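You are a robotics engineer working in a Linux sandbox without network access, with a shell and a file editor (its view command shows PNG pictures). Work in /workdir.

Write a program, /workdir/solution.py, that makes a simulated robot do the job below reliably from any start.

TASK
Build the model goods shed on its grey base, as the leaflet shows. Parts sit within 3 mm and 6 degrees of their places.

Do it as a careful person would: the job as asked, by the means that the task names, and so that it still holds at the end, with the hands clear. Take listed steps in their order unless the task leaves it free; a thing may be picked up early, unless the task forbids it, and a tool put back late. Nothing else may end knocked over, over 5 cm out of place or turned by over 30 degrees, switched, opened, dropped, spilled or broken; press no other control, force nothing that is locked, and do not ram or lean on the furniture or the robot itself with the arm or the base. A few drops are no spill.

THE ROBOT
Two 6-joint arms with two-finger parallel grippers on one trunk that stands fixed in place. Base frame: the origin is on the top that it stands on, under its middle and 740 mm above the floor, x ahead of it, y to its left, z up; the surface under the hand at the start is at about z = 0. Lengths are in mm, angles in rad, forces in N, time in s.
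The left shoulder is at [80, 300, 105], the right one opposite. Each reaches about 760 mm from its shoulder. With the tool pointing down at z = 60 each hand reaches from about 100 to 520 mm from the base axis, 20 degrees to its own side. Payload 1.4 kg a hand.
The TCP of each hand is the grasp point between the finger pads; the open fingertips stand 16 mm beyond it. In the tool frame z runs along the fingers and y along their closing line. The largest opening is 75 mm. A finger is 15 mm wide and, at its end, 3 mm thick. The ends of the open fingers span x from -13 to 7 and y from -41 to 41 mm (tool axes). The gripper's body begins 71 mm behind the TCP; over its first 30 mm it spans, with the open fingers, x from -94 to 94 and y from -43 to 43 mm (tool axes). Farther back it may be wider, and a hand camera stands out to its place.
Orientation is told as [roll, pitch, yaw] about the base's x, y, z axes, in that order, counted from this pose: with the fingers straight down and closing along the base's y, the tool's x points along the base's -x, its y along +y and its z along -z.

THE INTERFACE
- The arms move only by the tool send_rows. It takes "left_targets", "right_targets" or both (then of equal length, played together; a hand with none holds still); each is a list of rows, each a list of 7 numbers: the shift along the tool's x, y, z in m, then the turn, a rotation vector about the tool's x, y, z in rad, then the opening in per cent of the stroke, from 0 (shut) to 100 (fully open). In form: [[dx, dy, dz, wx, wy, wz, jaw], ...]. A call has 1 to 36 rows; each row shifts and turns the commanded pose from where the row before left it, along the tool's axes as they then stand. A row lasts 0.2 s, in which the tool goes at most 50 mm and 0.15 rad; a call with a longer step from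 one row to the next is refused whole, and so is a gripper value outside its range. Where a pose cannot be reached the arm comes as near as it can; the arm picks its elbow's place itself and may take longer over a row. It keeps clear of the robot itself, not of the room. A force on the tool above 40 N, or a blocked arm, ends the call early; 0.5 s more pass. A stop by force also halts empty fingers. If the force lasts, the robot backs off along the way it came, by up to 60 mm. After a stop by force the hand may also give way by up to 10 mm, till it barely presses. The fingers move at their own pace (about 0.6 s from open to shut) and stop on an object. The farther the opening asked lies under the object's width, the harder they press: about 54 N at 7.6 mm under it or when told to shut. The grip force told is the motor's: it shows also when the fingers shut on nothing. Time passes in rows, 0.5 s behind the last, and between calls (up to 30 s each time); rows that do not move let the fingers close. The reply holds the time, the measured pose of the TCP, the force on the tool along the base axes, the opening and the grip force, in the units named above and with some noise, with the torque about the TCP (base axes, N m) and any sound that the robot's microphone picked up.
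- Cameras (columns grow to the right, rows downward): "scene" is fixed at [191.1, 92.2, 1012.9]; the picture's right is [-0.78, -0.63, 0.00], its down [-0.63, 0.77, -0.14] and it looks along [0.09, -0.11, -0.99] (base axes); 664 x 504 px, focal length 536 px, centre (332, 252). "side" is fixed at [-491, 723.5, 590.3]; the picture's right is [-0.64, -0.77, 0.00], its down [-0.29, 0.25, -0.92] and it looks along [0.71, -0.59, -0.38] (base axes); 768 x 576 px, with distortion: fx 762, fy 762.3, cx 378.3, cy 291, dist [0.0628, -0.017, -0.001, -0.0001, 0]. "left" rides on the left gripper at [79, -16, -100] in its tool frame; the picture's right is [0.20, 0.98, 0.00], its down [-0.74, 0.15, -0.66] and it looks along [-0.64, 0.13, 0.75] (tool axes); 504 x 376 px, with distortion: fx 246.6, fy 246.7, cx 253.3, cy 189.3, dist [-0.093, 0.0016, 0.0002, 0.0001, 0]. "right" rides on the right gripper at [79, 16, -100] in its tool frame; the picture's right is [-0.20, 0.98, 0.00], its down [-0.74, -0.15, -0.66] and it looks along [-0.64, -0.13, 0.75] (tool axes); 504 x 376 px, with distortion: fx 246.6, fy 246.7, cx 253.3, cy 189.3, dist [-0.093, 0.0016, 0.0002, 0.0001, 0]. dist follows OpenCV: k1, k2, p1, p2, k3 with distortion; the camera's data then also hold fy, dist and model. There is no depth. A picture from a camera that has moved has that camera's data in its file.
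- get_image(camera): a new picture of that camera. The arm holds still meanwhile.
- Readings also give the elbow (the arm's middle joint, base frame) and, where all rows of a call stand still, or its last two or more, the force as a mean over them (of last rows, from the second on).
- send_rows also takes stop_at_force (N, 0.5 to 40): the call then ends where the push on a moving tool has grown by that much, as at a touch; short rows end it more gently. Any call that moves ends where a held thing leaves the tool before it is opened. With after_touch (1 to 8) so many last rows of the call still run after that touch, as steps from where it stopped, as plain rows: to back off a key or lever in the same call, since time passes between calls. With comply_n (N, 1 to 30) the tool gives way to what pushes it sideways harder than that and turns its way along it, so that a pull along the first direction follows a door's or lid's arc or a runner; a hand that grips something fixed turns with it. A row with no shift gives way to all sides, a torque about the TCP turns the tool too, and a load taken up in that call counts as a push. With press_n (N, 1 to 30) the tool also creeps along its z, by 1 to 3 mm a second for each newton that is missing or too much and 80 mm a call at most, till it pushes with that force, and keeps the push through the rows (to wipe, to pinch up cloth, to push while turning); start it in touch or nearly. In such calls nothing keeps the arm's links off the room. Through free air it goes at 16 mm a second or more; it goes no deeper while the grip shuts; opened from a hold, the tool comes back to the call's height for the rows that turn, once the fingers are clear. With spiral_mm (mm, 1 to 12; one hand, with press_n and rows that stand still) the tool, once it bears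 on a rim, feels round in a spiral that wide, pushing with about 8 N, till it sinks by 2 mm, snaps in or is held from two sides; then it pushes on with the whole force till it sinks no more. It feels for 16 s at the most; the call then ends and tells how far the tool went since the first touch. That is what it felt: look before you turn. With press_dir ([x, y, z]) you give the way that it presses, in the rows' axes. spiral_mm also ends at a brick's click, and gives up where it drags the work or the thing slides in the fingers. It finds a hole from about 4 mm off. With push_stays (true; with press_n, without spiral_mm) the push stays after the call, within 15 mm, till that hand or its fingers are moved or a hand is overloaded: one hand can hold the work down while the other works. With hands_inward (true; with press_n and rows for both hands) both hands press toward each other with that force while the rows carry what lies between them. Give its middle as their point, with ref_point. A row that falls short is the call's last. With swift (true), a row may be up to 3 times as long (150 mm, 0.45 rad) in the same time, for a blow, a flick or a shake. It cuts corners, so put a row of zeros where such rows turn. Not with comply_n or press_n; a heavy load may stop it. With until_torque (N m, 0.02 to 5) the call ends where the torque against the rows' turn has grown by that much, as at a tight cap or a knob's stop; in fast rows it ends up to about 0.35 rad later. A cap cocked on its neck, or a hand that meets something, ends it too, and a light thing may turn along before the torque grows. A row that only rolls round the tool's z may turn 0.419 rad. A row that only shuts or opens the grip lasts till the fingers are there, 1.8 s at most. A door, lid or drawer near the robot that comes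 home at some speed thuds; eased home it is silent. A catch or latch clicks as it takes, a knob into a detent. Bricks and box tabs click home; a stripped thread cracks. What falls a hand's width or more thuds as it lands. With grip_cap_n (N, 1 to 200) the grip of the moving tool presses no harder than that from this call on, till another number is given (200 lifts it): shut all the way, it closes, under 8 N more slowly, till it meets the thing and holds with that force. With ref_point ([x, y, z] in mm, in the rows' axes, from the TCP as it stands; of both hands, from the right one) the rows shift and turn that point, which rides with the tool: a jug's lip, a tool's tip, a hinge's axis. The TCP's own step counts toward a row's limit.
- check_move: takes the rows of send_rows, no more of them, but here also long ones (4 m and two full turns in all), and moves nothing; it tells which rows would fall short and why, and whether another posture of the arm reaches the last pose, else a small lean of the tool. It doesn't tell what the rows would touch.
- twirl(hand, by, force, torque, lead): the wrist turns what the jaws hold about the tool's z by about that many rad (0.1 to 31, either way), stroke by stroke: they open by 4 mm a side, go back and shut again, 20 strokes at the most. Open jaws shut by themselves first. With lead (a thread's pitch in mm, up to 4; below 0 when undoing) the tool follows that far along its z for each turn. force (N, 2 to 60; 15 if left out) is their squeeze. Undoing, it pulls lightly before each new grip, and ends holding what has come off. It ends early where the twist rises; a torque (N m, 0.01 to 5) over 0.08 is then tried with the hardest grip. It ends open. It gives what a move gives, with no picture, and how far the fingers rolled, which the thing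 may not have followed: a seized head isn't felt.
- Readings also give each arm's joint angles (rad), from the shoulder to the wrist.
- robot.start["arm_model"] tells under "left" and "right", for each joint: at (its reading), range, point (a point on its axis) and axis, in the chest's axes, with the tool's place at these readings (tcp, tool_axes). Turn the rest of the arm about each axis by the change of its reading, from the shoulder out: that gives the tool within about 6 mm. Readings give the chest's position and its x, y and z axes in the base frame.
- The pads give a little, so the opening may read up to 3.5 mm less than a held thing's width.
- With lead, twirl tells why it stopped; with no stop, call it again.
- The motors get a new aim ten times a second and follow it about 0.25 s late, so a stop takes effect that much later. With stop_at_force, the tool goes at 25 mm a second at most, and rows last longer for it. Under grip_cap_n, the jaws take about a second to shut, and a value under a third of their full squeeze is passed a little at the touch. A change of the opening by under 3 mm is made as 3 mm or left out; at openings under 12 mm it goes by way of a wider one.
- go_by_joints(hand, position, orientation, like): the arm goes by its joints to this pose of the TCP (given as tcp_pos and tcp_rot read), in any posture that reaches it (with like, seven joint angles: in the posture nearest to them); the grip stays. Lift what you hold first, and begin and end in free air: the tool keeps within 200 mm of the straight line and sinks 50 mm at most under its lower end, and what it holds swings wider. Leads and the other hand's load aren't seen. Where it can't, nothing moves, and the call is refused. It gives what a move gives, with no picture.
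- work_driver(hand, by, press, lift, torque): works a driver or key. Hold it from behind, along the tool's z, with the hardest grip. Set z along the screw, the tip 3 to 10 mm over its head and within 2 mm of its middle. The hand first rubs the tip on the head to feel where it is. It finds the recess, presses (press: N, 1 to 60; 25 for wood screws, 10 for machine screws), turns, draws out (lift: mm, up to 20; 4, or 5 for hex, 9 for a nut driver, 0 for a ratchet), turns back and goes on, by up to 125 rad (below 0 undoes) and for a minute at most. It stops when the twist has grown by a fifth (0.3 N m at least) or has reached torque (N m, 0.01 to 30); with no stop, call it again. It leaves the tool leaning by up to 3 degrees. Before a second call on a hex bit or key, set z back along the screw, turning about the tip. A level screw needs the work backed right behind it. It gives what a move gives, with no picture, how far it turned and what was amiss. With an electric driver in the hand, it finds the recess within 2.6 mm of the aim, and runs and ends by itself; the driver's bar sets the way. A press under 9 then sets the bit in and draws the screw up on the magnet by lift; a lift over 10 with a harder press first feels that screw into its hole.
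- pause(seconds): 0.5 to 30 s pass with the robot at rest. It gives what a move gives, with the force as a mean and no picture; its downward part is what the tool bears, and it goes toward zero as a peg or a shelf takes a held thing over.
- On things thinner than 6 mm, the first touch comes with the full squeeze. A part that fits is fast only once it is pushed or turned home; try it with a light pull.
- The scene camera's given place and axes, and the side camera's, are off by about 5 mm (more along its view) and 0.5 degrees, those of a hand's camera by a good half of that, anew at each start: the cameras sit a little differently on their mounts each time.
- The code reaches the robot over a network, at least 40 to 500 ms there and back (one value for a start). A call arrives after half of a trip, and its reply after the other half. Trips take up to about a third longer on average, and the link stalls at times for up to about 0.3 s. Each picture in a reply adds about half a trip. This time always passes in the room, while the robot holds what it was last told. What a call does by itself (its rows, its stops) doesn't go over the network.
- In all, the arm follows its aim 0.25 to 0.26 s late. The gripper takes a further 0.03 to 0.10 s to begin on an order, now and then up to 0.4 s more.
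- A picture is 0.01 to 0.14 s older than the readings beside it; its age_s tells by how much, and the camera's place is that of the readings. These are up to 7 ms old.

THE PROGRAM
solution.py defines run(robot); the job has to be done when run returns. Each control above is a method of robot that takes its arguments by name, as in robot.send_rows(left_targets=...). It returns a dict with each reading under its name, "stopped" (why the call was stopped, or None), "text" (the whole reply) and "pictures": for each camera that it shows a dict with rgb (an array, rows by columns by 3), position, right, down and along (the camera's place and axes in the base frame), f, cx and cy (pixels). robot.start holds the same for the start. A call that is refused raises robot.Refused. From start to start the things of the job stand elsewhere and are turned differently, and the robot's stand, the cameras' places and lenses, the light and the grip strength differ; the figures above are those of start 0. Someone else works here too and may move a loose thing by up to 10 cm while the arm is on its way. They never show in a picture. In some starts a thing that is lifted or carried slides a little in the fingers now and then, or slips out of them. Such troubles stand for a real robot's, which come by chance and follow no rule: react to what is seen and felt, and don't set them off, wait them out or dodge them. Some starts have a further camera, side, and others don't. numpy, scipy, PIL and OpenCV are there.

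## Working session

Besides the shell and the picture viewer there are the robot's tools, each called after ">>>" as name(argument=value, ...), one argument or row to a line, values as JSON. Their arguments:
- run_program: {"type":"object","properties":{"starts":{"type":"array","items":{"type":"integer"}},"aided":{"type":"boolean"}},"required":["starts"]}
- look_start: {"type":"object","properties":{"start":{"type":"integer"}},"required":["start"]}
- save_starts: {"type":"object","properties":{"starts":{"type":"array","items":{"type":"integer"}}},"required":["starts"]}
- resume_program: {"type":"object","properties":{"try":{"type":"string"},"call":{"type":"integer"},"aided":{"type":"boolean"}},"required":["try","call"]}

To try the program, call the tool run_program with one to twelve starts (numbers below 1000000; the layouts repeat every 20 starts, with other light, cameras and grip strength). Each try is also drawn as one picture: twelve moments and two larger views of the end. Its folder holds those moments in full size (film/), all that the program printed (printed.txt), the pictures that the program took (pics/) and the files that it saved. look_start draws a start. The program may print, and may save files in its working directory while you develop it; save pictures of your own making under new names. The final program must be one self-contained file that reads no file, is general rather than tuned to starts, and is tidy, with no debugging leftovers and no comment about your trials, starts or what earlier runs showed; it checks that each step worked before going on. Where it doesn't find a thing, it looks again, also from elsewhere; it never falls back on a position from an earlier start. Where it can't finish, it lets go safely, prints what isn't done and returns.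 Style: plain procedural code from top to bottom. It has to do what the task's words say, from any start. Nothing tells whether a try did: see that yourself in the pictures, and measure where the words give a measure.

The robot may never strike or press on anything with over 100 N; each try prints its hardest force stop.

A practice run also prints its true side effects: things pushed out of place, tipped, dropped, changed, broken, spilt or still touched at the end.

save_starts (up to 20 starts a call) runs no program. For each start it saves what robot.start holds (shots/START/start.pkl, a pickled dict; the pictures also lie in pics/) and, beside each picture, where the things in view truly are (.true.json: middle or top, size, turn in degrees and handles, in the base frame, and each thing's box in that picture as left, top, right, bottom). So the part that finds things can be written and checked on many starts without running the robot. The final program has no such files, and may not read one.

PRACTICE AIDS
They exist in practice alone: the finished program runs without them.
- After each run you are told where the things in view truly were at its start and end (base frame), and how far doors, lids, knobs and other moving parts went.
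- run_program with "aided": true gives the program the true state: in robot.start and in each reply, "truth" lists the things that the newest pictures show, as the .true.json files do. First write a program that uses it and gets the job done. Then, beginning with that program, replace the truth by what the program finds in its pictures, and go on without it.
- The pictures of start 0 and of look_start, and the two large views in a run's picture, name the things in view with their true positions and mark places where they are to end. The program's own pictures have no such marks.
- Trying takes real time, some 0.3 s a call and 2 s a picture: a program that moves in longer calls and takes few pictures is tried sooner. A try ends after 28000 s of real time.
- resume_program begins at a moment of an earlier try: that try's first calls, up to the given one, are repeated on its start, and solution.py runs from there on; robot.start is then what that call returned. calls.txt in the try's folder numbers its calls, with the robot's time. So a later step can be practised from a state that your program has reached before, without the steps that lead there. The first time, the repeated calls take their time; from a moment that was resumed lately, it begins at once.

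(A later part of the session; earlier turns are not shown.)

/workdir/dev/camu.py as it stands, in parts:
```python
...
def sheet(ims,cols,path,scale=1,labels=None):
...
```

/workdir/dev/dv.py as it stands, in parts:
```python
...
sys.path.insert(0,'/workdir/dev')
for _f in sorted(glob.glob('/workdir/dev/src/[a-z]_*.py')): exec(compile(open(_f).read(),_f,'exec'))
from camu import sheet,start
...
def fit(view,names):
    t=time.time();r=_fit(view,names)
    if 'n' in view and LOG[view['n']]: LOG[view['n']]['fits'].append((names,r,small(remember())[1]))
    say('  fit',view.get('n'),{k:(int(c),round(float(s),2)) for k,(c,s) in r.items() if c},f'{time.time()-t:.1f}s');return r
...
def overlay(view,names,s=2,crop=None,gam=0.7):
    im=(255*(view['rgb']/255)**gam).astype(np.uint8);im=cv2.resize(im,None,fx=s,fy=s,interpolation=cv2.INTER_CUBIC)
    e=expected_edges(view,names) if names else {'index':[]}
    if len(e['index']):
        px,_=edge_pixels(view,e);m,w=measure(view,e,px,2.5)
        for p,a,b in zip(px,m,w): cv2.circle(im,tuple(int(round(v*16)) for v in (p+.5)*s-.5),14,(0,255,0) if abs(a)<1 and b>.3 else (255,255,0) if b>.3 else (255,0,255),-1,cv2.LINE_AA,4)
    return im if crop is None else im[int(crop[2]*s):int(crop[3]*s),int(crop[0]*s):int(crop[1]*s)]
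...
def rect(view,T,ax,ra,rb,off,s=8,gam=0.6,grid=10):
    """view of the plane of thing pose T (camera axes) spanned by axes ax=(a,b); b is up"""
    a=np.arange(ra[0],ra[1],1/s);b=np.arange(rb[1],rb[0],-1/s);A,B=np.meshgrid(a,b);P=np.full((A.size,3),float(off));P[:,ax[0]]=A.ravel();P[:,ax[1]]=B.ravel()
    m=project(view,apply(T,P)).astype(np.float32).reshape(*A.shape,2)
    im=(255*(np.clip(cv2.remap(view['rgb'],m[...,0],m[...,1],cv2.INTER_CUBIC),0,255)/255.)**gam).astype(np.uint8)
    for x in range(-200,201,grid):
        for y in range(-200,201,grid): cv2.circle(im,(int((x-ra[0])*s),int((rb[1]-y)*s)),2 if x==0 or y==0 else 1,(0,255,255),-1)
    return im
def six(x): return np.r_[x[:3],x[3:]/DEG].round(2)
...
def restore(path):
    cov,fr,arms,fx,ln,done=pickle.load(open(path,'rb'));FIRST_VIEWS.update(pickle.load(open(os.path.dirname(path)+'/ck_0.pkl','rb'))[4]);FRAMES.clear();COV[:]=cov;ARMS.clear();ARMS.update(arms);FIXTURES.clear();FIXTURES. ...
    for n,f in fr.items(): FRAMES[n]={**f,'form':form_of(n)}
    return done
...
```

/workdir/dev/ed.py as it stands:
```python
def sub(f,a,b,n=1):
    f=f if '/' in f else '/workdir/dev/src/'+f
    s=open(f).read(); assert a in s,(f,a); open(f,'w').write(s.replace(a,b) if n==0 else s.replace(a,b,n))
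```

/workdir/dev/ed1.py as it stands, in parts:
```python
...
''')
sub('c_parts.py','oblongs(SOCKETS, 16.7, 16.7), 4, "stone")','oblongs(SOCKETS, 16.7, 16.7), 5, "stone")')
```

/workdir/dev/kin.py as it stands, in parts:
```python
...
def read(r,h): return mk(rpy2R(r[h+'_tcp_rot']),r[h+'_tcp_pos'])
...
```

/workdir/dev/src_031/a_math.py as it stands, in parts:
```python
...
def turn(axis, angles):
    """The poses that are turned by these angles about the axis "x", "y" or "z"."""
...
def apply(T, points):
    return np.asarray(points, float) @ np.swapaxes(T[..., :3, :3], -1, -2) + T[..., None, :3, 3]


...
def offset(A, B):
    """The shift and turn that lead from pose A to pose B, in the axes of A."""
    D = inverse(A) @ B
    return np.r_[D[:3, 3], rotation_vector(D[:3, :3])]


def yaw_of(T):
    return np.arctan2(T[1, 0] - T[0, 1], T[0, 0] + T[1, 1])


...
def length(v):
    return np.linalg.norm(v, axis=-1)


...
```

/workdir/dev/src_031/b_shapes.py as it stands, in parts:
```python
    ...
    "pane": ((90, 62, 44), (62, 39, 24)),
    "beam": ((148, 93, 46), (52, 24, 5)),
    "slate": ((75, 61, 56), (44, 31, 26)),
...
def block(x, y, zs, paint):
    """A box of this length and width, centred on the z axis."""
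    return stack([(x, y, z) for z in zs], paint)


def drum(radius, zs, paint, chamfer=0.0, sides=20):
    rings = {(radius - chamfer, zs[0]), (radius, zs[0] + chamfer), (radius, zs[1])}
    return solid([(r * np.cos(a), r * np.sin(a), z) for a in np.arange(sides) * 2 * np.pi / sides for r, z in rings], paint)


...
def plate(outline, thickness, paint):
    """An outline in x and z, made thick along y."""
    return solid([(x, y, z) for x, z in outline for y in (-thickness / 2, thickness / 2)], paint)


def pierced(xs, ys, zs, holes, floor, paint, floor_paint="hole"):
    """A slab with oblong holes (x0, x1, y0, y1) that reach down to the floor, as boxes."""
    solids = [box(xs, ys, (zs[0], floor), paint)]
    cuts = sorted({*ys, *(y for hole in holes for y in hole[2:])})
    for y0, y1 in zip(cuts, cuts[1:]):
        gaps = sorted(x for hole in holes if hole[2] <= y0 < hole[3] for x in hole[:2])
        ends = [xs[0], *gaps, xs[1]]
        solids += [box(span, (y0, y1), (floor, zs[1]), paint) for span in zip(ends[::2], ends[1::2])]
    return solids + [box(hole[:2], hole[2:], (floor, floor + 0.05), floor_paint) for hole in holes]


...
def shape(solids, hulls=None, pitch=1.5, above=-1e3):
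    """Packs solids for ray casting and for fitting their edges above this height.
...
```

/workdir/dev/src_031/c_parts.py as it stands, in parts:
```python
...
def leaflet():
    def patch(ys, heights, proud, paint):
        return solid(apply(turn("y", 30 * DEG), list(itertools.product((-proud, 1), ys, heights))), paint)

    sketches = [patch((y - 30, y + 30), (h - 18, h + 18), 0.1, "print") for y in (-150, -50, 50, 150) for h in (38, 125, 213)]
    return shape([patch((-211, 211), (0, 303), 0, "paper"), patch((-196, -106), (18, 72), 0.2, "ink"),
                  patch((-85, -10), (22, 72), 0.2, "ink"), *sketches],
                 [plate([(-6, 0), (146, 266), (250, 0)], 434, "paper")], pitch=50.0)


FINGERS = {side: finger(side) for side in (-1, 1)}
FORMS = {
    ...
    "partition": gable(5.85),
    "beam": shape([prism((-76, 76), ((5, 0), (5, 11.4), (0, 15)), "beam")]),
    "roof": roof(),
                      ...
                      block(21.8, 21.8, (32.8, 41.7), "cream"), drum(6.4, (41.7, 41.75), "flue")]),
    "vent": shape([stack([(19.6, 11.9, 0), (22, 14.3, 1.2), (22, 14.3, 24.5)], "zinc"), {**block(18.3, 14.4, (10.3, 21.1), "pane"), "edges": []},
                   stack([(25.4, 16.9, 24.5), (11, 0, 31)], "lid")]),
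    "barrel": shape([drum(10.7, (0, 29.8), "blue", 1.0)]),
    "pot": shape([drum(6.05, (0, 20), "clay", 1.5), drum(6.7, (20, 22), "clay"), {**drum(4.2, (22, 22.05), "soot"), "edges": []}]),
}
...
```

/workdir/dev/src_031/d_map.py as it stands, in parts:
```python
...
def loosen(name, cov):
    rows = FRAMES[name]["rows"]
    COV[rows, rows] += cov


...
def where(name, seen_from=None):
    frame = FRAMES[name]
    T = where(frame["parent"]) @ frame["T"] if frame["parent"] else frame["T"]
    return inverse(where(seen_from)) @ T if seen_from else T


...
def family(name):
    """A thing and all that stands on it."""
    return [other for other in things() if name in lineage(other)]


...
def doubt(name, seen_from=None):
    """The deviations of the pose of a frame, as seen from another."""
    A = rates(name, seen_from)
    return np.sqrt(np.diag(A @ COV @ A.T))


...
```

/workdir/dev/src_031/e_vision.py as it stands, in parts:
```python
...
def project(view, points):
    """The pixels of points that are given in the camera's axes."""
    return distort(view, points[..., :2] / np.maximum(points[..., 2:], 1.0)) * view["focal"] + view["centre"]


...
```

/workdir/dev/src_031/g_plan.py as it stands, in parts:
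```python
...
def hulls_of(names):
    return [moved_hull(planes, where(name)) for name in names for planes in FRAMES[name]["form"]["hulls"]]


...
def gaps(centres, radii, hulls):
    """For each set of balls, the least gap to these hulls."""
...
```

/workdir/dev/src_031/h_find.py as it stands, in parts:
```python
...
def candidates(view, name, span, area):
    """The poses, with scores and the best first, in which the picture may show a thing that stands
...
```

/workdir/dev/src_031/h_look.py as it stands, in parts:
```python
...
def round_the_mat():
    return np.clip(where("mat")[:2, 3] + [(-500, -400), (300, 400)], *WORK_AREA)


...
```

View /workdir/v/a.png

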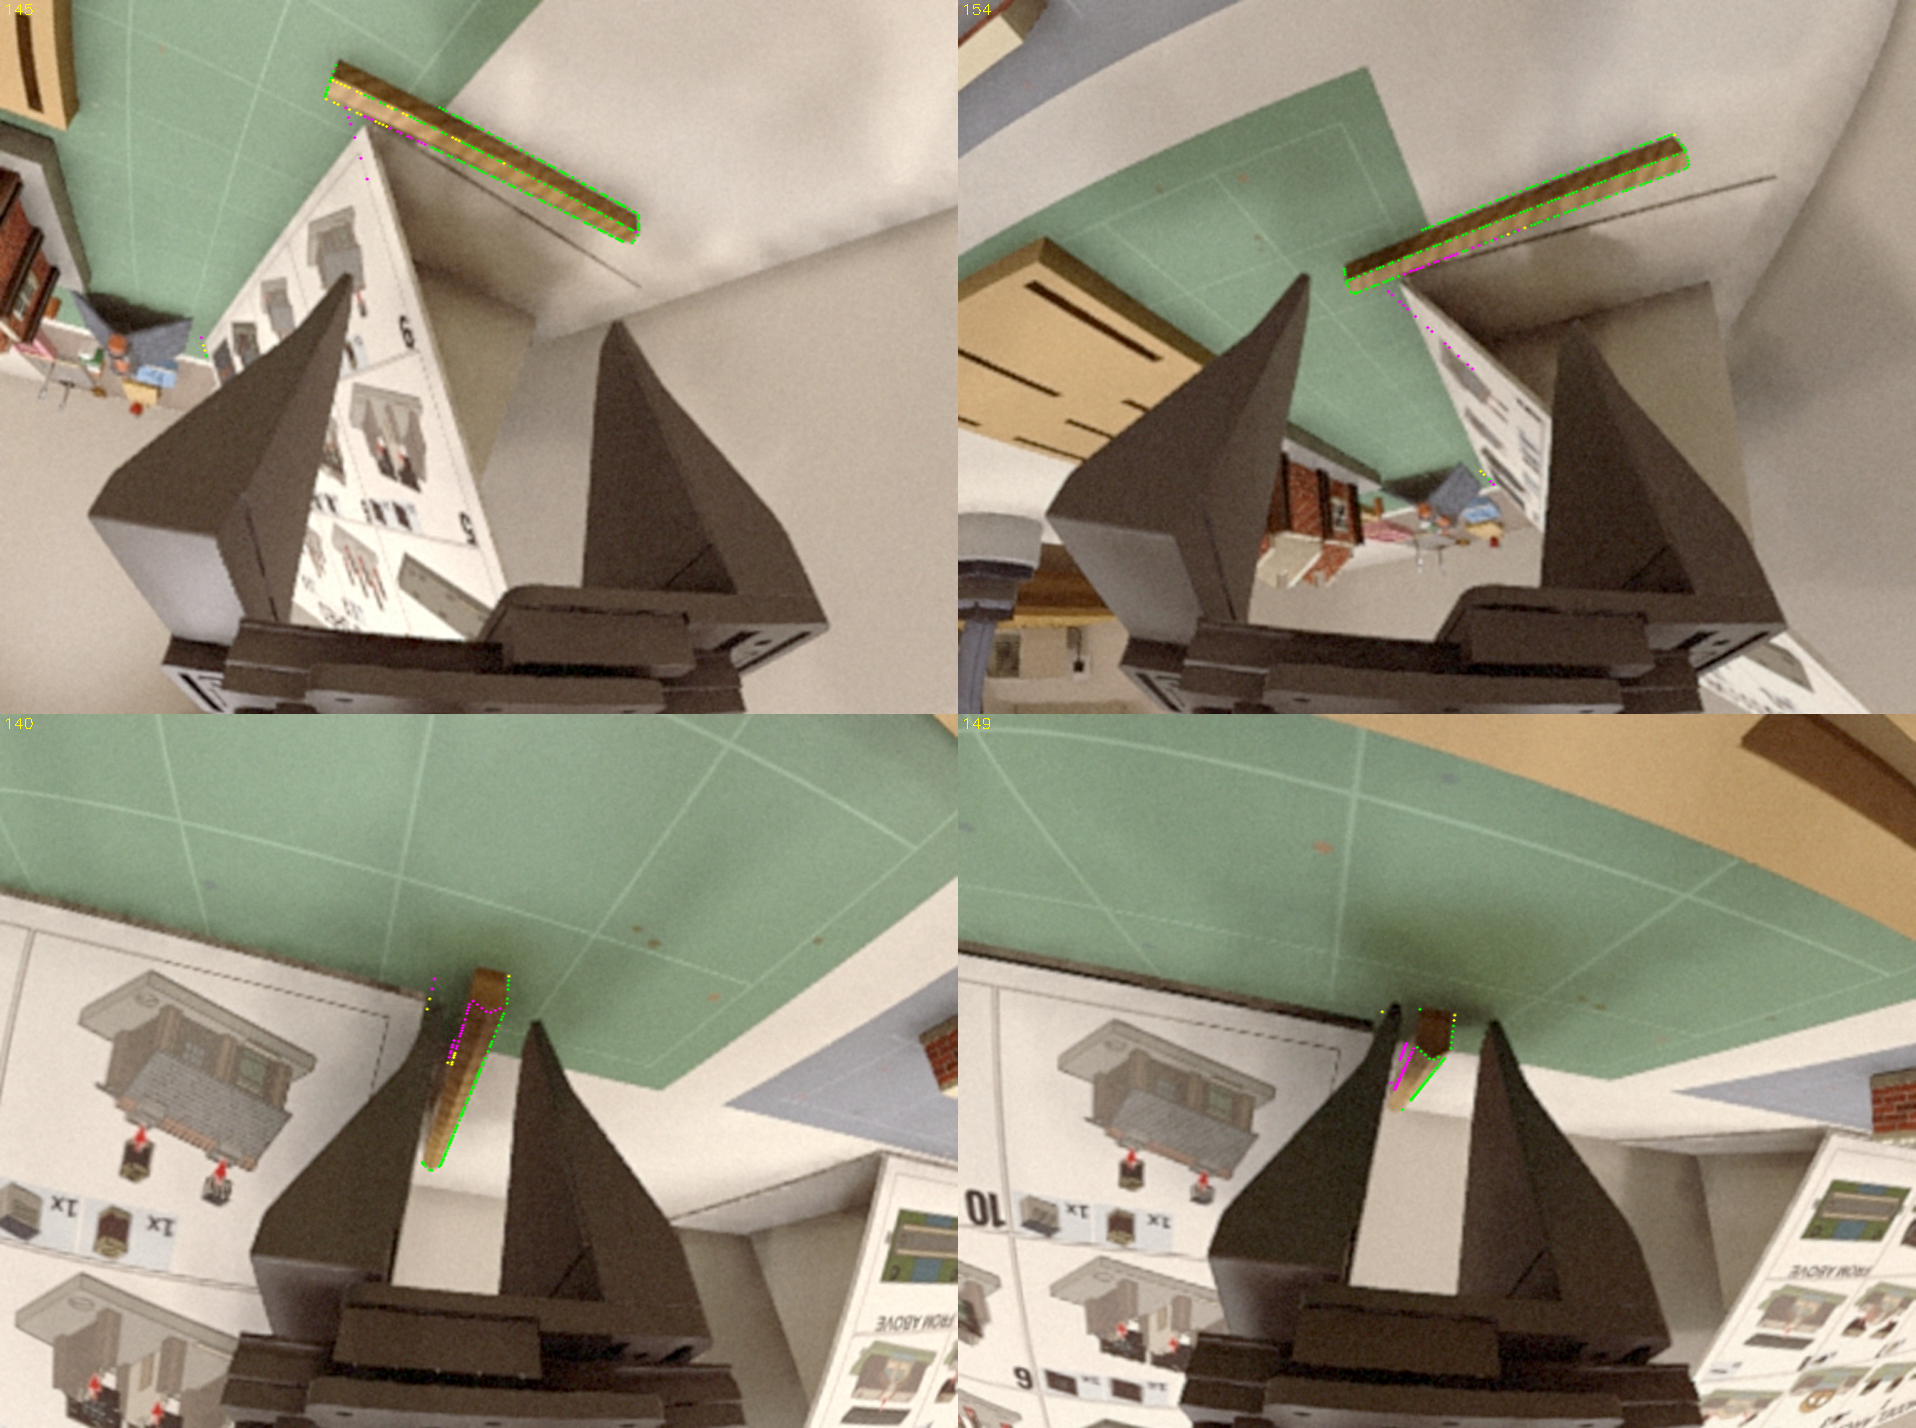

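```bash
cd /workdir/dev; cat > t40.py <<'E'
from dv import *
import dv
R={}
for d in sorted(glob.glob('/workdir/runs/02[3-9]*')+glob.glob('/workdir/runs/03*')):
    if not os.path.exists(d+'/ck_0.pkl'): continue
    try: restore(d+'/ck_0.pkl')
    except Exception as e: continue
    lay=int(d.split('start')[-1])%20;T=where('leaflet','mat');H=hulls_of(['leaflet'])
    g={n:round(float(gaps(apply(where(n),FRAMES[n]['form']['outline']),0,H))) for n in LOOSE if not FRAMES[n]['absent']}
    R.setdefault(lay,[]).append(f"{T[:2,3].round()} {yaw_of(T)/DEG:.1f} matyaw {yaw_of(where('mat'))/DEG:.1f} { {k:v for k,v in g.items() if v<40} }")
for k in sorted(R):
    for r in R[k]: print(k,r)
E
OMP_NUM_THREADS=1 python t40.py
```

```text
0 [151.  11.] 0.0 matyaw -0.0 {'chimney': 18}
1 [164.   5.] -0.3 matyaw 0.3 {'beam': 6, 'chimney': 39}
2 [165.  -6.] 0.0 matyaw -0.0 {'roof': 35, 'pot': 26}
3 [156. -65.] 2.3 matyaw 0.1 {}
4 [149. -98.] -0.1 matyaw 0.1 {'roof': 30}
5 [158.  -2.] 0.1 matyaw -0.1 {}
5 [161.  -1.] 0.2 matyaw -0.2 {}
5 [161.  -1.] 0.2 matyaw -0.2 {}
6 [122.   4.] 0.3 matyaw -0.3 {'roof': 14, 'beam': 7}
6 [124.   9.] -2.3 matyaw -0.1 {'roof': 6, 'beam': 4}
7 [130. -70.] 2.6 matyaw -0.3 {'roof': 33, 'beam': 9}
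8 [156.   5.] 0.2 matyaw -0.2 {'chimney': 39}
9 [150. -18.] -0.0 matyaw 0.0 {'barrel': 20}
10 [143.  27.] 2.6 matyaw -0.2 {'beam': 18, 'pot': 20}
10 [139.  28.] 2.4 matyaw 0.0 {'roof': 38, 'beam': 16, 'pot': 17}
13 [165.   2.] 0.0 matyaw -0.0 {'roof': 21, 'beam': 18}
```

```bash
cd /workdir/dev; cat > t40.py <<'E'
from dv import *
import dv
dv.say=lambda *a:None
ims=[];lab=[]
for d in sorted(glob.glob('/workdir/runs/028*'))[1:8:2]:
    restore(d+'/ck_0.pkl');v=FIRST_VIEWS['scene']
    T=where('leaflet',v['camera'])@turn('y',30*DEG)
    ims.append(rect(v,T,(1,2),(-240,240),(-40,330),0,1.9,1.0,50));lab.append(d[-4:])
sheet(ims,2,'/workdir/v/a.png',1,lab)
E
OMP_NUM_THREADS=1 python t40.py
```

```text
(no output)
```

View /workdir/v/a.png

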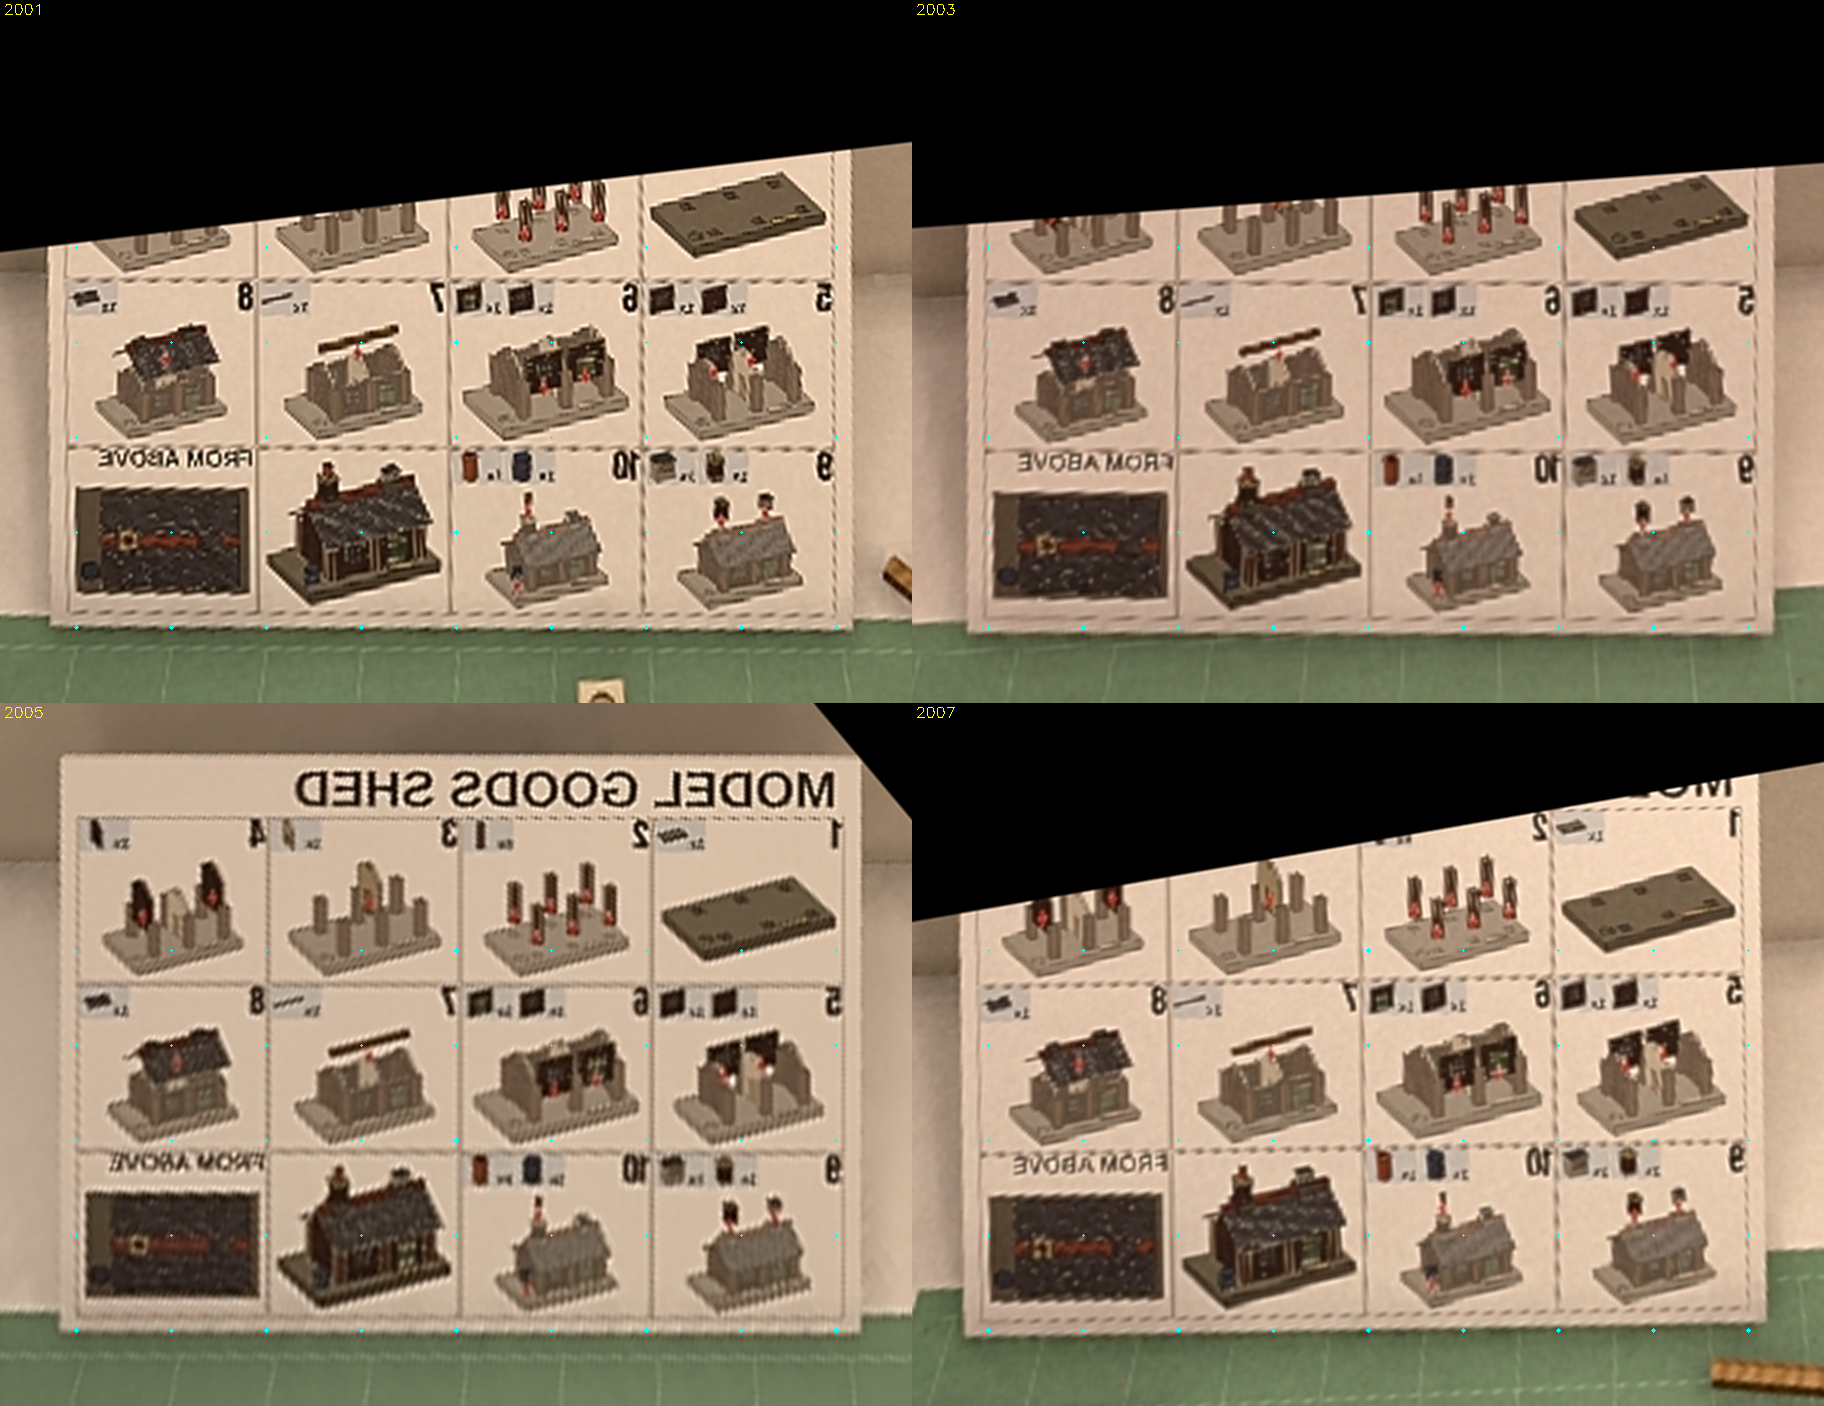

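```bash
cd /workdir/dev; cat > e32.py <<'E'
from ed import sub
def between(f,a,b,new):
    p='/workdir/dev/src/'+f;s=open(p).read();i=s.index(a);j=s.index(b,i) if b else len(s);open(p,'w').write(s[:i]+new+s[j:])
sub('b_shapes.py','''def pierced(''','''def faint(part):
    """The same solid with edges too soft to be fitted."""
    return {**part, "edges": []}


def pierced(''')
sub('c_parts.py','{**block(18.3, 14.4, (10.3, 21.1), "pane"), "edges": []}','faint(block(18.3, 14.4, (10.3, 21.1), "pane"))')
sub('c_parts.py','{**drum(4.2, (22, 22.05), "soot"), "edges": []}','faint(drum(4.2, (22, 22.05), "soot"))')
between('c_parts.py','    sketches = [','FINGERS = {','''    sketches = [patch((y - 30, y + 30), (h - 18, h + 18), 0.1, "print") for y in (-150, -50, 50, 150) for h in (38, 125, 213)]
    return shape([patch((-211, 211), (0, 303), 0, "paper"), patch((-196.5, -105.8), (17.5, 73), 0.2, "ink"),
                  *map(faint, [patch((-85, -10), (22, 72), 0.2, "ink"), *sketches])],
                 [plate([(-3, 0), (149, 266), (250, 0)], 427, "paper")], pitch=4.0)


''')
sub('c_parts.py','((5, 0), (5, 11.4), (0, 15))','((4.1, 0), (5, 4), (5, 11.4), (0, 15))')
sub('b_shapes.py','"beam": ((148, 93, 46), (52, 24, 5))','"beam": ((148, 93, 46), (80, 45, 15))')
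E
PYTHONPATH=. python e32.py; cat > t40.py <<'E'
from dv import *
import dv
dv.say=lambda *a:None
ims=[];lab=[]
for d in sorted(glob.glob('/workdir/runs/028*')+glob.glob('/workdir/runs/03*')):
    restore(d+'/ck_0.pkl');v=FIRST_VIEWS['scene'];T0=where('leaflet','mat');M=where('mat')
    put('leaflet',where('leaflet'),ROUGHLY);loosen('mat',0.2*ROUGHLY)
    r=[fit(v,['mat','leaflet']) for _ in range(2)][-1];T=where('leaflet','mat')
    print(d[-4:],T0[:2,3].round(),round(yaw_of(T0)/DEG,1),'->',T[:2,3].round(1),round(yaw_of(T)/DEG,1),{k:(int(c),round(s,2)) for k,(c,s) in r.items()},doubt('leaflet')[:2].round(1),'mat moved',six(offset(M,where('mat')))[[0,1,5]])
E
OMP_NUM_THREADS=1 python t40.py
```

```text
Traceback (most recent call last):
  File "/workdir/dev/t40.py", line 8, in <module>
    r=[fit(v,['mat','leaflet']) for _ in range(2)][-1];T=where('leaflet','mat')
       ~~~^^^^^^^^^^^^^^^^^^^^^
  File "/workdir/dev/dv.py", line 25, in fit
    if 'n' in view and LOG[view['n']]: LOG[view['n']]['fits'].append((names,r,small(remember())[1]))
                       ~~~^^^^^^^^^^^
IndexError: list index out of range
```

```bash
cd /workdir/dev; sed -i "s/r=\[fit(/r=[dv._fit(/" t40.py; OMP_NUM_THREADS=1 python t40.py
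```

```text
2000 [151.  11.] 0.0 -> [151.1   3.9] -0.5 {'mat': (295, np.float64(0.73)), 'leaflet': (67, np.float64(0.94))} [1.5 0.5] mat moved [1.9  0.97 0.22]
2001 [164.   5.] -0.3 -> [162.4  -1.8] -0.3 {'mat': (289, np.float64(0.85)), 'leaflet': (65, np.float64(1.0))} [0.3 0.3] mat moved [1.31 3.11 0.16]
2002 [165.  -6.] 0.0 -> [164.9  -4.8] -0.2 {'mat': (371, np.float64(0.76)), 'leaflet': (61, np.float64(1.0))} [1.3 0.5] mat moved [ 1.45 -1.86  0.03]
2003 [156. -65.] 2.3 -> [154.9 -63.8] 1.9 {'mat': (233, np.float64(0.81)), 'leaflet': (67, np.float64(1.0))} [1.4 0.4] mat moved [-0.11  0.08 -0.07]
2004 [149. -98.] -0.1 -> [ 149.2 -103. ] -0.2 {'mat': (313, np.float64(0.67)), 'leaflet': (60, np.float64(0.95))} [1.3 0.4] mat moved [ 2.96  0.52 -0.11]
2005 [158.  -2.] 0.1 -> [160.   -0.2] -0.2 {'mat': (254, np.float64(0.85)), 'leaflet': (61, np.float64(1.0))} [1.3 0.4] mat moved [-1.43 -0.45  0.25]
2006 [122.   4.] 0.3 -> [123.2   2.1] -0.2 {'mat': (312, np.float64(0.87)), 'leaflet': (79, np.float64(1.0))} [1.1 0.3] mat moved [0.52 2.99 0.2 ]
2007 [130. -70.] 2.6 -> [135. -77.] 1.4 {'mat': (262, np.float64(0.81)), 'leaflet': (73, np.float64(1.0))} [1.3 0.3] mat moved [-3.9   5.57  0.2 ]
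2008 [156.   5.] 0.2 -> [160.9   6. ] -0.2 {'mat': (329, np.float64(0.84)), 'leaflet': (64, np.float64(1.0))} [1.4 0.3] mat moved [-2.28  1.6  -0.05]
2009 [150. -18.] -0.0 -> [147.2 -22. ] 0.0 {'mat': (249, np.float64(0.85)), 'leaflet': (69, np.float64(1.0))} [1.4 0.3] mat moved [ 1.99  1.08 -0.06]
2010 [143.  27.] 2.6 -> [143.9  25.9] 1.5 {'mat': (270, np.float64(0.83)), 'leaflet': (68, np.float64(1.0))} [1.4 0.4] mat moved [-0.2   0.58  0.11]
2025 [161.  -1.] 0.2 -> [162.6  -1.2] 0.1 {'mat': (362, np.float64(0.9)), 'leaflet': (71, np.float64(1.0))} [0.5 0.4] mat moved [-0.46 -2.11  0.42]
2013 [165.   2.] 0.0 -> [162.   -1.8] -0.1 {'mat': (316, np.float64(0.85)), 'leaflet': (63, np.float64(1.0))} [0.4 0.3] mat moved [ 1.98  1.87 -0.26]
2030 [139.  28.] 2.4 -> [140.   30.1] 1.4 {'mat': (257, np.float64(0.85)), 'leaflet': (73, np.float64(0.99))} [1.3 0.3] mat moved [-0.7  -0.73  0.07]
2045 [161.  -1.] 0.2 -> [160.8  -1.8] -0.3 {'mat': (266, np.float64(0.85)), 'leaflet': (65, np.float64(1.0))} [1.1 0.4] mat moved [ 0.08  2.84 -0.27]
2046 [124.   9.] -2.3 -> [123.5   2.6] -0.4 {'mat': (305, np.float64(0.87)), 'leaflet': (81, np.float64(1.0))} [1.3 0.3] mat moved [-1.4   1.48  0.05]
```

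```bash
cd /workdir/dev; sed -i 's/patch((-211, 211), (0, 303), 0, "paper")/patch((-211, 211), (1.2, 303), 0, "paper")/' src/c_parts.py; sed -i "s/{k:(int(c),round(s,2))/{k:(int(c),round(float(s),2))/" t40.py; OMP_NUM_THREADS=1 python t40.py | cut -c1-130; cd ..; awk -F'[][]' '$2>=120 && $2<=310' runs/031_start2013/say.txt | grep -v -e '  fit' -e ' route .*True' -e 'pass_through.*True' -e viewpoint -e ' way '| sed 's/  */ /g; s/array//g' | cut -c1-200 | head -50
```

```text
2000 [151.  11.] 0.0 -> [148.8   3.4] 0.3 {'mat': (295, 0.73), 'leaflet': (157, 0.95)} [0.3 0.5] mat moved [1.9  0.97 0.22]
2001 [164.   5.] -0.3 -> [161.6  -2.1] -0.0 {'mat': (250, 0.83), 'leaflet': (146, 1.0)} [0.3 0.3] mat moved [1.37 3.25 0.15]
2002 [165.  -6.] 0.0 -> [163.3  -4.7] 0.4 {'mat': (363, 0.75), 'leaflet': (81, 1.0)} [0.3 0.5] mat moved [ 1.46 -1.86  0.04]
2003 [156. -65.] 2.3 -> [152.4 -63.8] 2.7 {'mat': (233, 0.81), 'leaflet': (148, 1.0)} [0.3 0.3] mat moved [-0.11  0.08 -0.07]
2004 [149. -98.] -0.1 -> [ 147.1 -104.7] 0.5 {'mat': (313, 0.85), 'leaflet': (148, 0.98)} [0.3 0.4] mat moved [0.58 0.78 0.4 ]
2005 [158.  -2.] 0.1 -> [158.9  -0.3] 0.2 {'mat': (251, 0.86), 'leaflet': (140, 1.0)} [0.3 0.3] mat moved [-1.37 -0.47  0.22]
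2006 [122.   4.] 0.3 -> [123.2   2.1] -0.2 {'mat': (312, 0.86), 'leaflet': (160, 1.0)} [0.3 0.2] mat moved [0.51 3.05 0.19]
2007 [130. -70.] 2.6 -> [134.1 -77.1] 1.7 {'mat': (264, 0.81), 'leaflet': (134, 1.0)} [0.3 0.2] mat moved [-3.9   5.57  0.2 ]
2008 [156.   5.] 0.2 -> [159.3   5.8] 0.3 {'mat': (329, 0.84), 'leaflet': (155, 1.0)} [0.3 0.3] mat moved [-2.29  1.6  -0.05]
2009 [150. -18.] -0.0 -> [146.  -22.1] 0.4 {'mat': (249, 0.85), 'leaflet': (148, 1.0)} [0.3 0.3] mat moved [ 2.    1.1  -0.06]
2010 [143.  27.] 2.6 -> [142.6  25.8] 1.9 {'mat': (270, 0.83), 'leaflet': (126, 1.0)} [0.4 0.3] mat moved [-0.2   0.58  0.11]
2025 [161.  -1.] 0.2 -> [161.9  -1.1] 0.3 {'mat': (307, 0.88), 'leaflet': (120, 1.0)} [0.3 0.4] mat moved [-0.38 -2.13  0.4 ]
2013 [165.   2.] 0.0 -> [161.2  -1.8] 0.1 {'mat': (313, 0.85), 'leaflet': (143, 1.0)} [0.3 0.3] mat moved [ 2.05  1.89 -0.28]
2030 [139.  28.] 2.4 -> [138.8  30. ] 1.8 {'mat': (257, 0.85), 'leaflet': (119, 0.92)} [0.3 0.3] mat moved [-0.69 -0.73  0.08]
2045 [161.  -1.] 0.2 -> [159.8  -1.8] 0.0 {'mat': (265, 0.85), 'leaflet': (148, 1.0)} [0.3 0.3] mat moved [ 0.07  2.85 -0.28]
2046 [124.   9.] -2.3 -> [122.5   2.6] -0.2 {'mat': (306, 0.87), 'leaflet': (166, 1.0)} [0.3 0.3] mat moved [-1.4   1.48  0.05]
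[120] share barrel 0.93
[120] spot barrel -> True 0.1s
[120] inspect barrel -> True 4.2s
[120] locate barrel -> True 4.2s
[124] share vent 0.86
[124] spot vent -> True 0.1s
[124] inspect vent -> True 4.3s
[124] locate vent -> True 4.3s
[135] share pot 0.0
[135] spot pot -> False 0.1s
[143] share pot 0.0
[143] spot pot -> False 0.0s
[143] inspect pot -> False 19.0s
[163] found pot [(0.04, ([ 252., -368., 5.]), ([-0.99, 0.08, 0.13])), (0.03, ([ 220., -369., 5.]), ([0.98, 0.11, 0.16])), (0.03, ([ 244., -361., 21.]), ([-0.56, -0.34, -0.76])), (0.02, ([ 235., -369.,
[172] found pot [(0.04, ([ 246., -364., 11.]), ([-0.94, -0.22, -0.25])), (0.04, ([ 226., -366., 10.]), ([ 0.97, -0.11, -0.2 ])), (0.03, ([ 236., -359., 21.]), ([-0.28, -0.47, -0.84])), (0.01, ([ 242.,
[180] found pot [(0.08, ([ 221., -371., 5.]), ([0.97, 0.23, 0.13])), (0.06, ([ 225., -363., 21.]), ([ 0.4 , -0.41, -0.82])), (0.05, ([ 226., -377., 3.]), ([0.2 , 0.74, 0.64])), (0.05, ([ 235., -373., 
[180] judged [ 221.2 -371.02 5.42] [0.97 0.23 0.13] [0. 0.] [0. 0.03]
[180] judged [ 225.39 -362.73 21.31] [ 0.4 -0.41 -0.82] [0. 0.] [0. 0.08]
[180] judged [ 226.21 -377.18 3.21] [0.2 0.74 0.64] [0. 0.] [0. 0.]
[180] judged [ 234.57 -373.31 2.68] [-0.52 0.41 0.75] [0. 0.09] [0. 0.14]
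[180] judged [ 435.6 -284.17 -0. ] [0. 0. 1.] [0. 0.] [0.01 0. ]
[187] found pot [(0.09, ([ 241., -372., 5.]), ([0.79, 0.46, 0.41])), (0.07, ([ 255., -374., 3.]), ([-0.4 , 0.57, 0.71])), (0.07, ([ 240., -365., 18.]), ([ 0.7 , -0.36, -0.61])), (0.04, ([ 261., -361.,
[187] judged [ 240.93 -372.09 4.54] [0.79 0.46 0.41] [0. 0. 0.04] [0. 0. 0.04]
[187] judged [ 254.59 -374.23 2.83] [-0.4 0.57 0.71] [0. 0. 0.] [0. 0. 0.03]
[187] judged [ 239.62 -364.63 18.03] [ 0.7 -0.36 -0.61] [0. 0. 0.08] [0. 0. 0.07]
[187] judged [ 435.6 -284.17 -0. ] [0. 0. 1.] [0. 0. 0.] [0. 0. 0.]
[196] found pot [(0.06, ([ 227., -380., 4.]), ([-0.27, 0.79, 0.55])), (0.06, ([ 218., -372., 3.]), ([0.56, 0.41, 0.72])), (0.05, ([ 219., -364., 20.]), ([ 0.51, -0.45, -0.73])), (0.05, ([ 222., -374.,
[196] judged [ 226.96 -379.92 3.81] [-0.27 0.79 0.55] [0. 0. 0.] [0.05 0.02 0. ]
[196] judged [ 218.06 -371.57 2.54] [0.56 0.41 0.72] [0. 0.2 0. ] [0.03 0.15 0. ]
[196] judged [ 218.64 -363.92 20.09] [ 0.51 -0.45 -0.73] [0.14 0.26 0. ] [0.15 0.24 0. ]
[196] judged [ 222.46 -374.3 8.81] [ 0.96 0.26 -0.12] [0. 0. 0.] [0.03 0.05 0. ]
[196] judged [ 435.6 -284.17 -0. ] [0. 0. 1.] [0. 0. 0.] [0. 0. 0.03]
[205] found pot [(0.07, ([ 591., -102., 5.]), ([-0.33, -0.9 , 0.26])), (0.01, ([ 574., -107., 5.]), ([ 0.42, -0.83, 0.37])), (0.0, ([ 580., -120., 21.]), ([-0.32, 0.52, -0.79])), (0.0, ([ 573., -122.,
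[205] judged [ 591.38 -102.29 4.71] [-0.33 -0.9 0.26] [0. 0. 0.] [0. 0. 0.]
[206] judged [ 435.6 -284.17 -0. ] [0. 0. 1.] [0. 0. 0.] [0. 0.04 0. ]
[214] found pot [(0.07, ([ 223., -379., 4.]), ([0.05, 0.83, 0.56])), (0.06, ([ 213., -371., 14.]), ([ 0.91, 0.07, -0.41])), (0.06, ([ 220., -365., 19.]), ([ 0.56, -0.52, -0.64])), (0.06, ([ 232., -374
[214] judged [ 223.21 -379.47 3.79] [0.05 0.83 0.56] [0. 0. 0.] [0. 0. 0.]
[215] judged [ 213.38 -370.85 14.3 ] [ 0.91 0.07 -0.41] [0. 0. 0.24] [0. 0. 0.33]
[215] judged [ 219.66 -364.53 18.62] [ 0.56 -0.52 -0.64] [0. 0. 0.21] [0. 0. 0.29]
[215] judged [ 232.28 -373.98 2.52] [-0.59 0.24 0.77] [0. 0. 0.07] [0. 0. 0.08]
[215] judged [ 435.6 -284.17 -0. ] [0. 0. 1.] [0. 0. 0.] [0.04 0. 0. ]
[227] found pot [(0.08, ([ 565., -130., 4.]), ([-0.13, -0.86, 0.49])), (0.01, ([ 557., -125., 13.]), ([-0.05, -0.94, -0.34])), (0.0, ([ 555., -145., 18.]), ([ 0.19, 0.76, -0.62])), (0.0, ([ 552., -134
[227] judged [ 564.69 -129.75 4.13] [-0.13 -0.86 0.49] [0. 0. 0.] [0. 0. 0.]
[227] judged [ 435.6 -284.17 -0. ] [0. 0. 1.] [0. 0. 0.] [0. 0. 0.03]
[237] found pot [(0.04, ([ 211., -372., 11.]), ([ 0.96, 0.14, -0.25])), (0.03, ([ 569., -122., 4.]), ([-0.09, -0.93, 0.36])), (0.0, ([ 554., -131., 2.]), ([0.58, 0.08, 0.81])), (0.0, ([ 556., -139., 1
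[237] judged [ 210.67 -372.13 11.32] [ 0.96 0.14 -0.25] [0.19 0. 0. ] [0.22 0. 0. ]
[237] judged [ 569.18 -122.45 4.39] [-0.09 -0.93 0.36] [0. 0. 0.] [0. 0. 0.]
[237] judged [ 435.6 -284.17 -0. ] [0. 0. 1.] [0. 0. 0.] [0. 0.03 0. ]
[249] found pot [(0.01, ([ 235., -366., 18.]), ([ 0.8 , -0.04, -0.6 ])), (0.01, ([ 238., -372., 5.]), ([0.83, 0.39, 0.4 ])), (0.01, ([ 222., -377., 3.]), ([0.26, 0.75, 0.61])), (0.01, ([ 247., -376., 
[249] judged [ 234.62 -366.41 17.92] [ 0.8 -0.04 -0.6 ] [0. 0. 0.] [0. 0. 0.12]
```

```bash
cd /workdir/dev; cat > t40.py <<'E'
from dv import *
import dv
restore('/workdir/runs/031_start2013/ck_0.pkl');v=FIRST_VIEWS['scene']
im=overlay(v,[],2.2)
for n in LOOSE:
    p=project(v,apply(where(n,v['camera']),[(0,0,5)]))[0]*2.2;cv2.putText(im,n,(int(p[0])+8,int(p[1])),0,0.5,(0,0,255),1);print(n,where(n)[:3,3].round(),FRAMES[n]['absent'])
cv2.imwrite('/workdir/v/a.png',im[...,::-1])
E
OMP_NUM_THREADS=1 python t40.py; grep -e 'seek' ../runs/031_start2013/say.txt | head -12
```

```text
base [277.  -7.  -0.] False
roof [ 423. -200.   -0.] False
beam [434. 163.  -0.] False
chimney [413.  31.   0.] False
barrel [171. -93.   0.] False
vent [44. 79. -0.] False
pot [ 436. -284.   -0.] False
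[10] seek mat -> True 0.4s
[11] seek leaflet -> True 0.3s
[19] seek base -> True 7.8s
[29] seek roof -> True 10.2s
[41] seek beam -> True 12.2s
[45] seek chimney -> True 4.0s
[47] seek barrel -> True 2.4s
[53] seek vent -> True 5.2s
[55] seek pot -> True 2.0s
```

View /workdir/v/a.png

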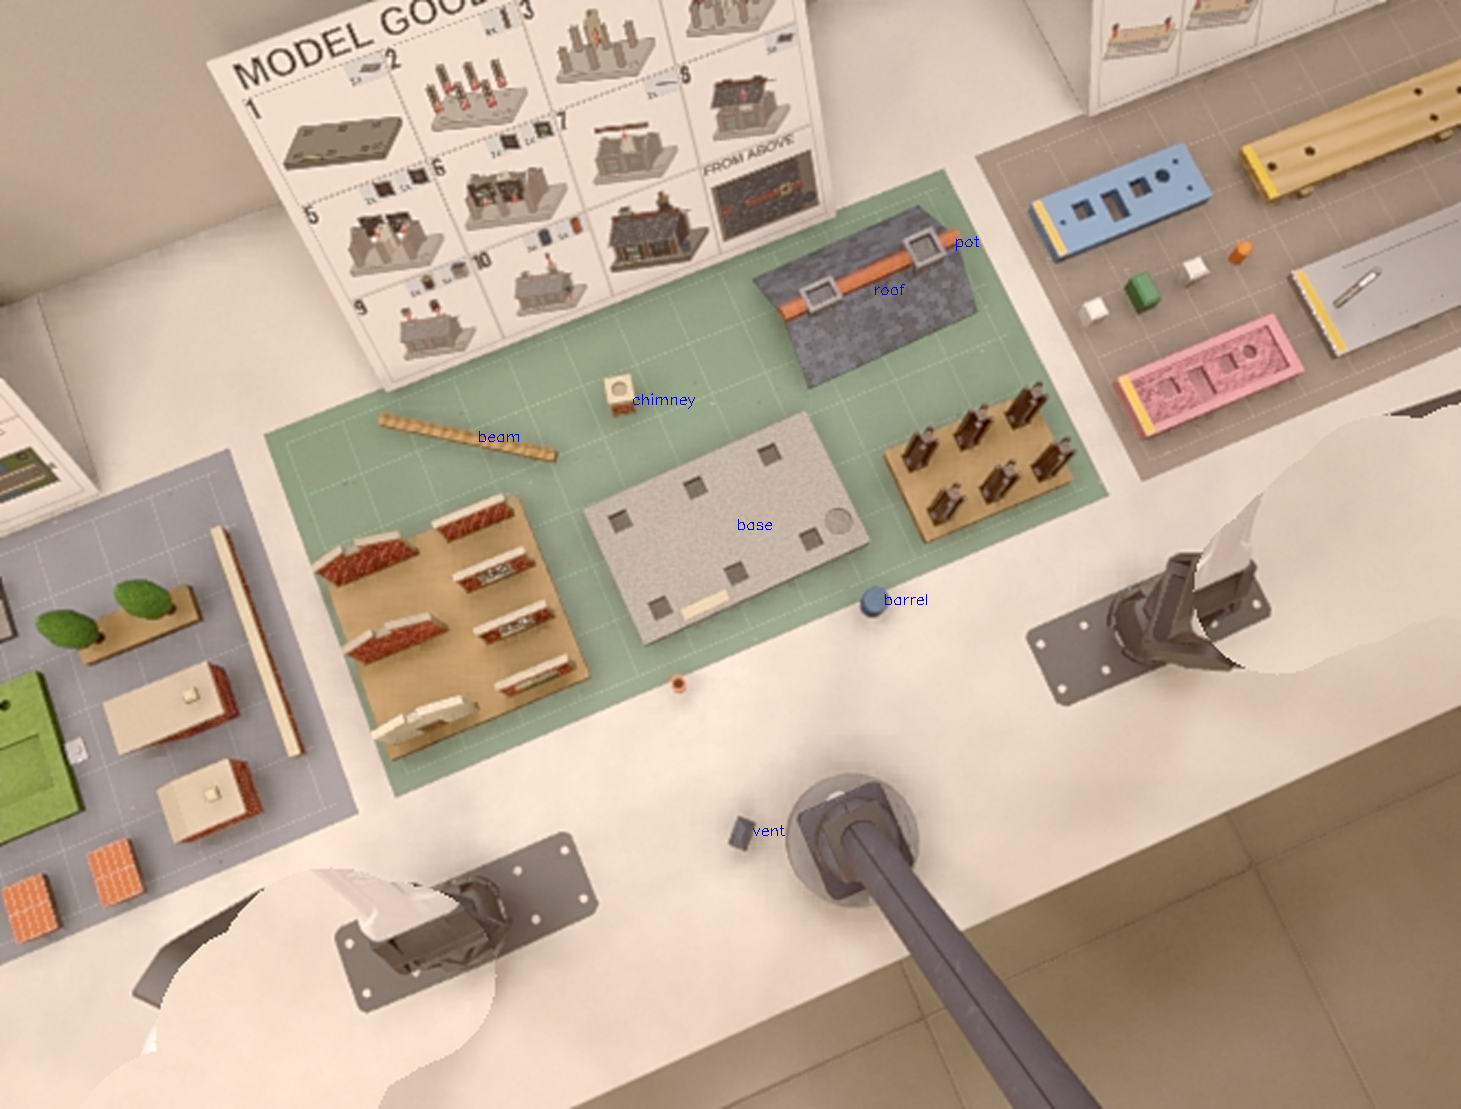

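```bash
cd /workdir/dev; cat > t43.py <<'E'
from dv import *
import dv
dv.say=lambda *a:None
for d in sorted(glob.glob('/workdir/runs/028*')+glob.glob('/workdir/runs/03*')):
    restore(d+'/ck_0.pkl');v=FIRST_VIEWS['scene'];v={k:x for k,x in v.items() if k!='n'};tr={n:where(n) for n in LOOSE}
    for n in LOOSE[3:]: FRAMES[n]['absent']=True
    for n in ('mat','leaflet','base','roof','beam'):
        loosen(n,0.3*ROUGHLY)
        for _ in range(2): dv._fit(v,family(n))
    out=[]
    for n in LOOSE[3:]:
        put(n,at(300,0),ROUGHLY)
        c=candidates(v,n,YAW_SPANS[n]*DEG,round_the_mat());FRAMES[n]['T']=c[0][1]
        o=[s for s,T in c if length(T[:2,3]-c[0][1][:2,3])>15]
        out.append(f"{n} {c[0][0]:.2f}/{max(o,default=0):.2f} d{length(c[0][1][:2,3]-tr[n][:2,3]):.0f}")
    print(d[-4:],*out,sep='  ')
E
OMP_NUM_THREADS=1 python t43.py
```

```text
2000  chimney 0.63/0.00 d5  barrel 1.00/0.00 d4  vent 0.41/0.00 d4  pot 0.00/0.00 d74
2001  chimney 0.84/0.00 d3  barrel 1.01/0.00 d3  vent 0.45/0.00 d2  pot 0.00/0.00 d71
2002  chimney 0.26/-1.00 d2  barrel 0.92/-1.00 d3  vent 0.42/0.13 d3  pot 0.64/0.00 d5
2003  chimney 0.83/0.00 d1  barrel 0.97/0.00 d0  vent 0.41/0.02 d1  pot 0.45/0.00 d1
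2004  chimney 0.89/0.00 d2  barrel 1.01/0.00 d2  vent 0.51/0.00 d2  pot 0.00/0.00 d26
2005  chimney 0.68/0.04 d2  barrel 0.95/0.00 d2  vent 0.36/0.14 d2  pot 0.18/-1.00 d1
2006  chimney 0.76/0.00 d1  barrel 0.99/0.00 d1  vent 0.53/0.02 d0  pot 0.66/0.00 d2
2007  chimney 0.68/0.06 d57  barrel 1.00/-1.00 d5  vent 0.48/0.00 d7  pot 0.32/0.00 d6
2008  chimney 0.94/0.00 d3  barrel 1.06/0.00 d3  vent 0.46/0.00 d4  pot 0.40/0.00 d4
2009  chimney 0.76/0.00 d3  barrel 0.92/0.00 d4  vent 0.37/0.00 d2  pot 0.00/0.00 d75
2010  chimney 0.76/-1.00 d1  barrel 0.90/0.00 d1  vent 0.38/0.00 d1  pot 0.57/-1.00 d2
2025  chimney 0.84/0.00 d2  barrel 0.94/0.00 d2  vent 0.43/0.00 d3  pot 0.41/0.00 d5
2013  chimney 0.79/0.00 d3  barrel 0.90/0.00 d3  vent 0.49/0.05 d3  pot 0.04/0.00 d448
2030  chimney 0.63/0.00 d3  barrel 0.91/-1.00 d1  vent 0.45/0.00 d1  pot 0.00/0.00 d69
2045  chimney 0.66/-1.00 d2  barrel 0.88/0.00 d2  vent 0.36/0.07 d4  pot 0.28/0.00 d2
2046  chimney 0.80/0.12 d2  barrel 0.95/0.00 d2  vent 0.55/0.04 d2  pot 0.60/0.00 d1
```

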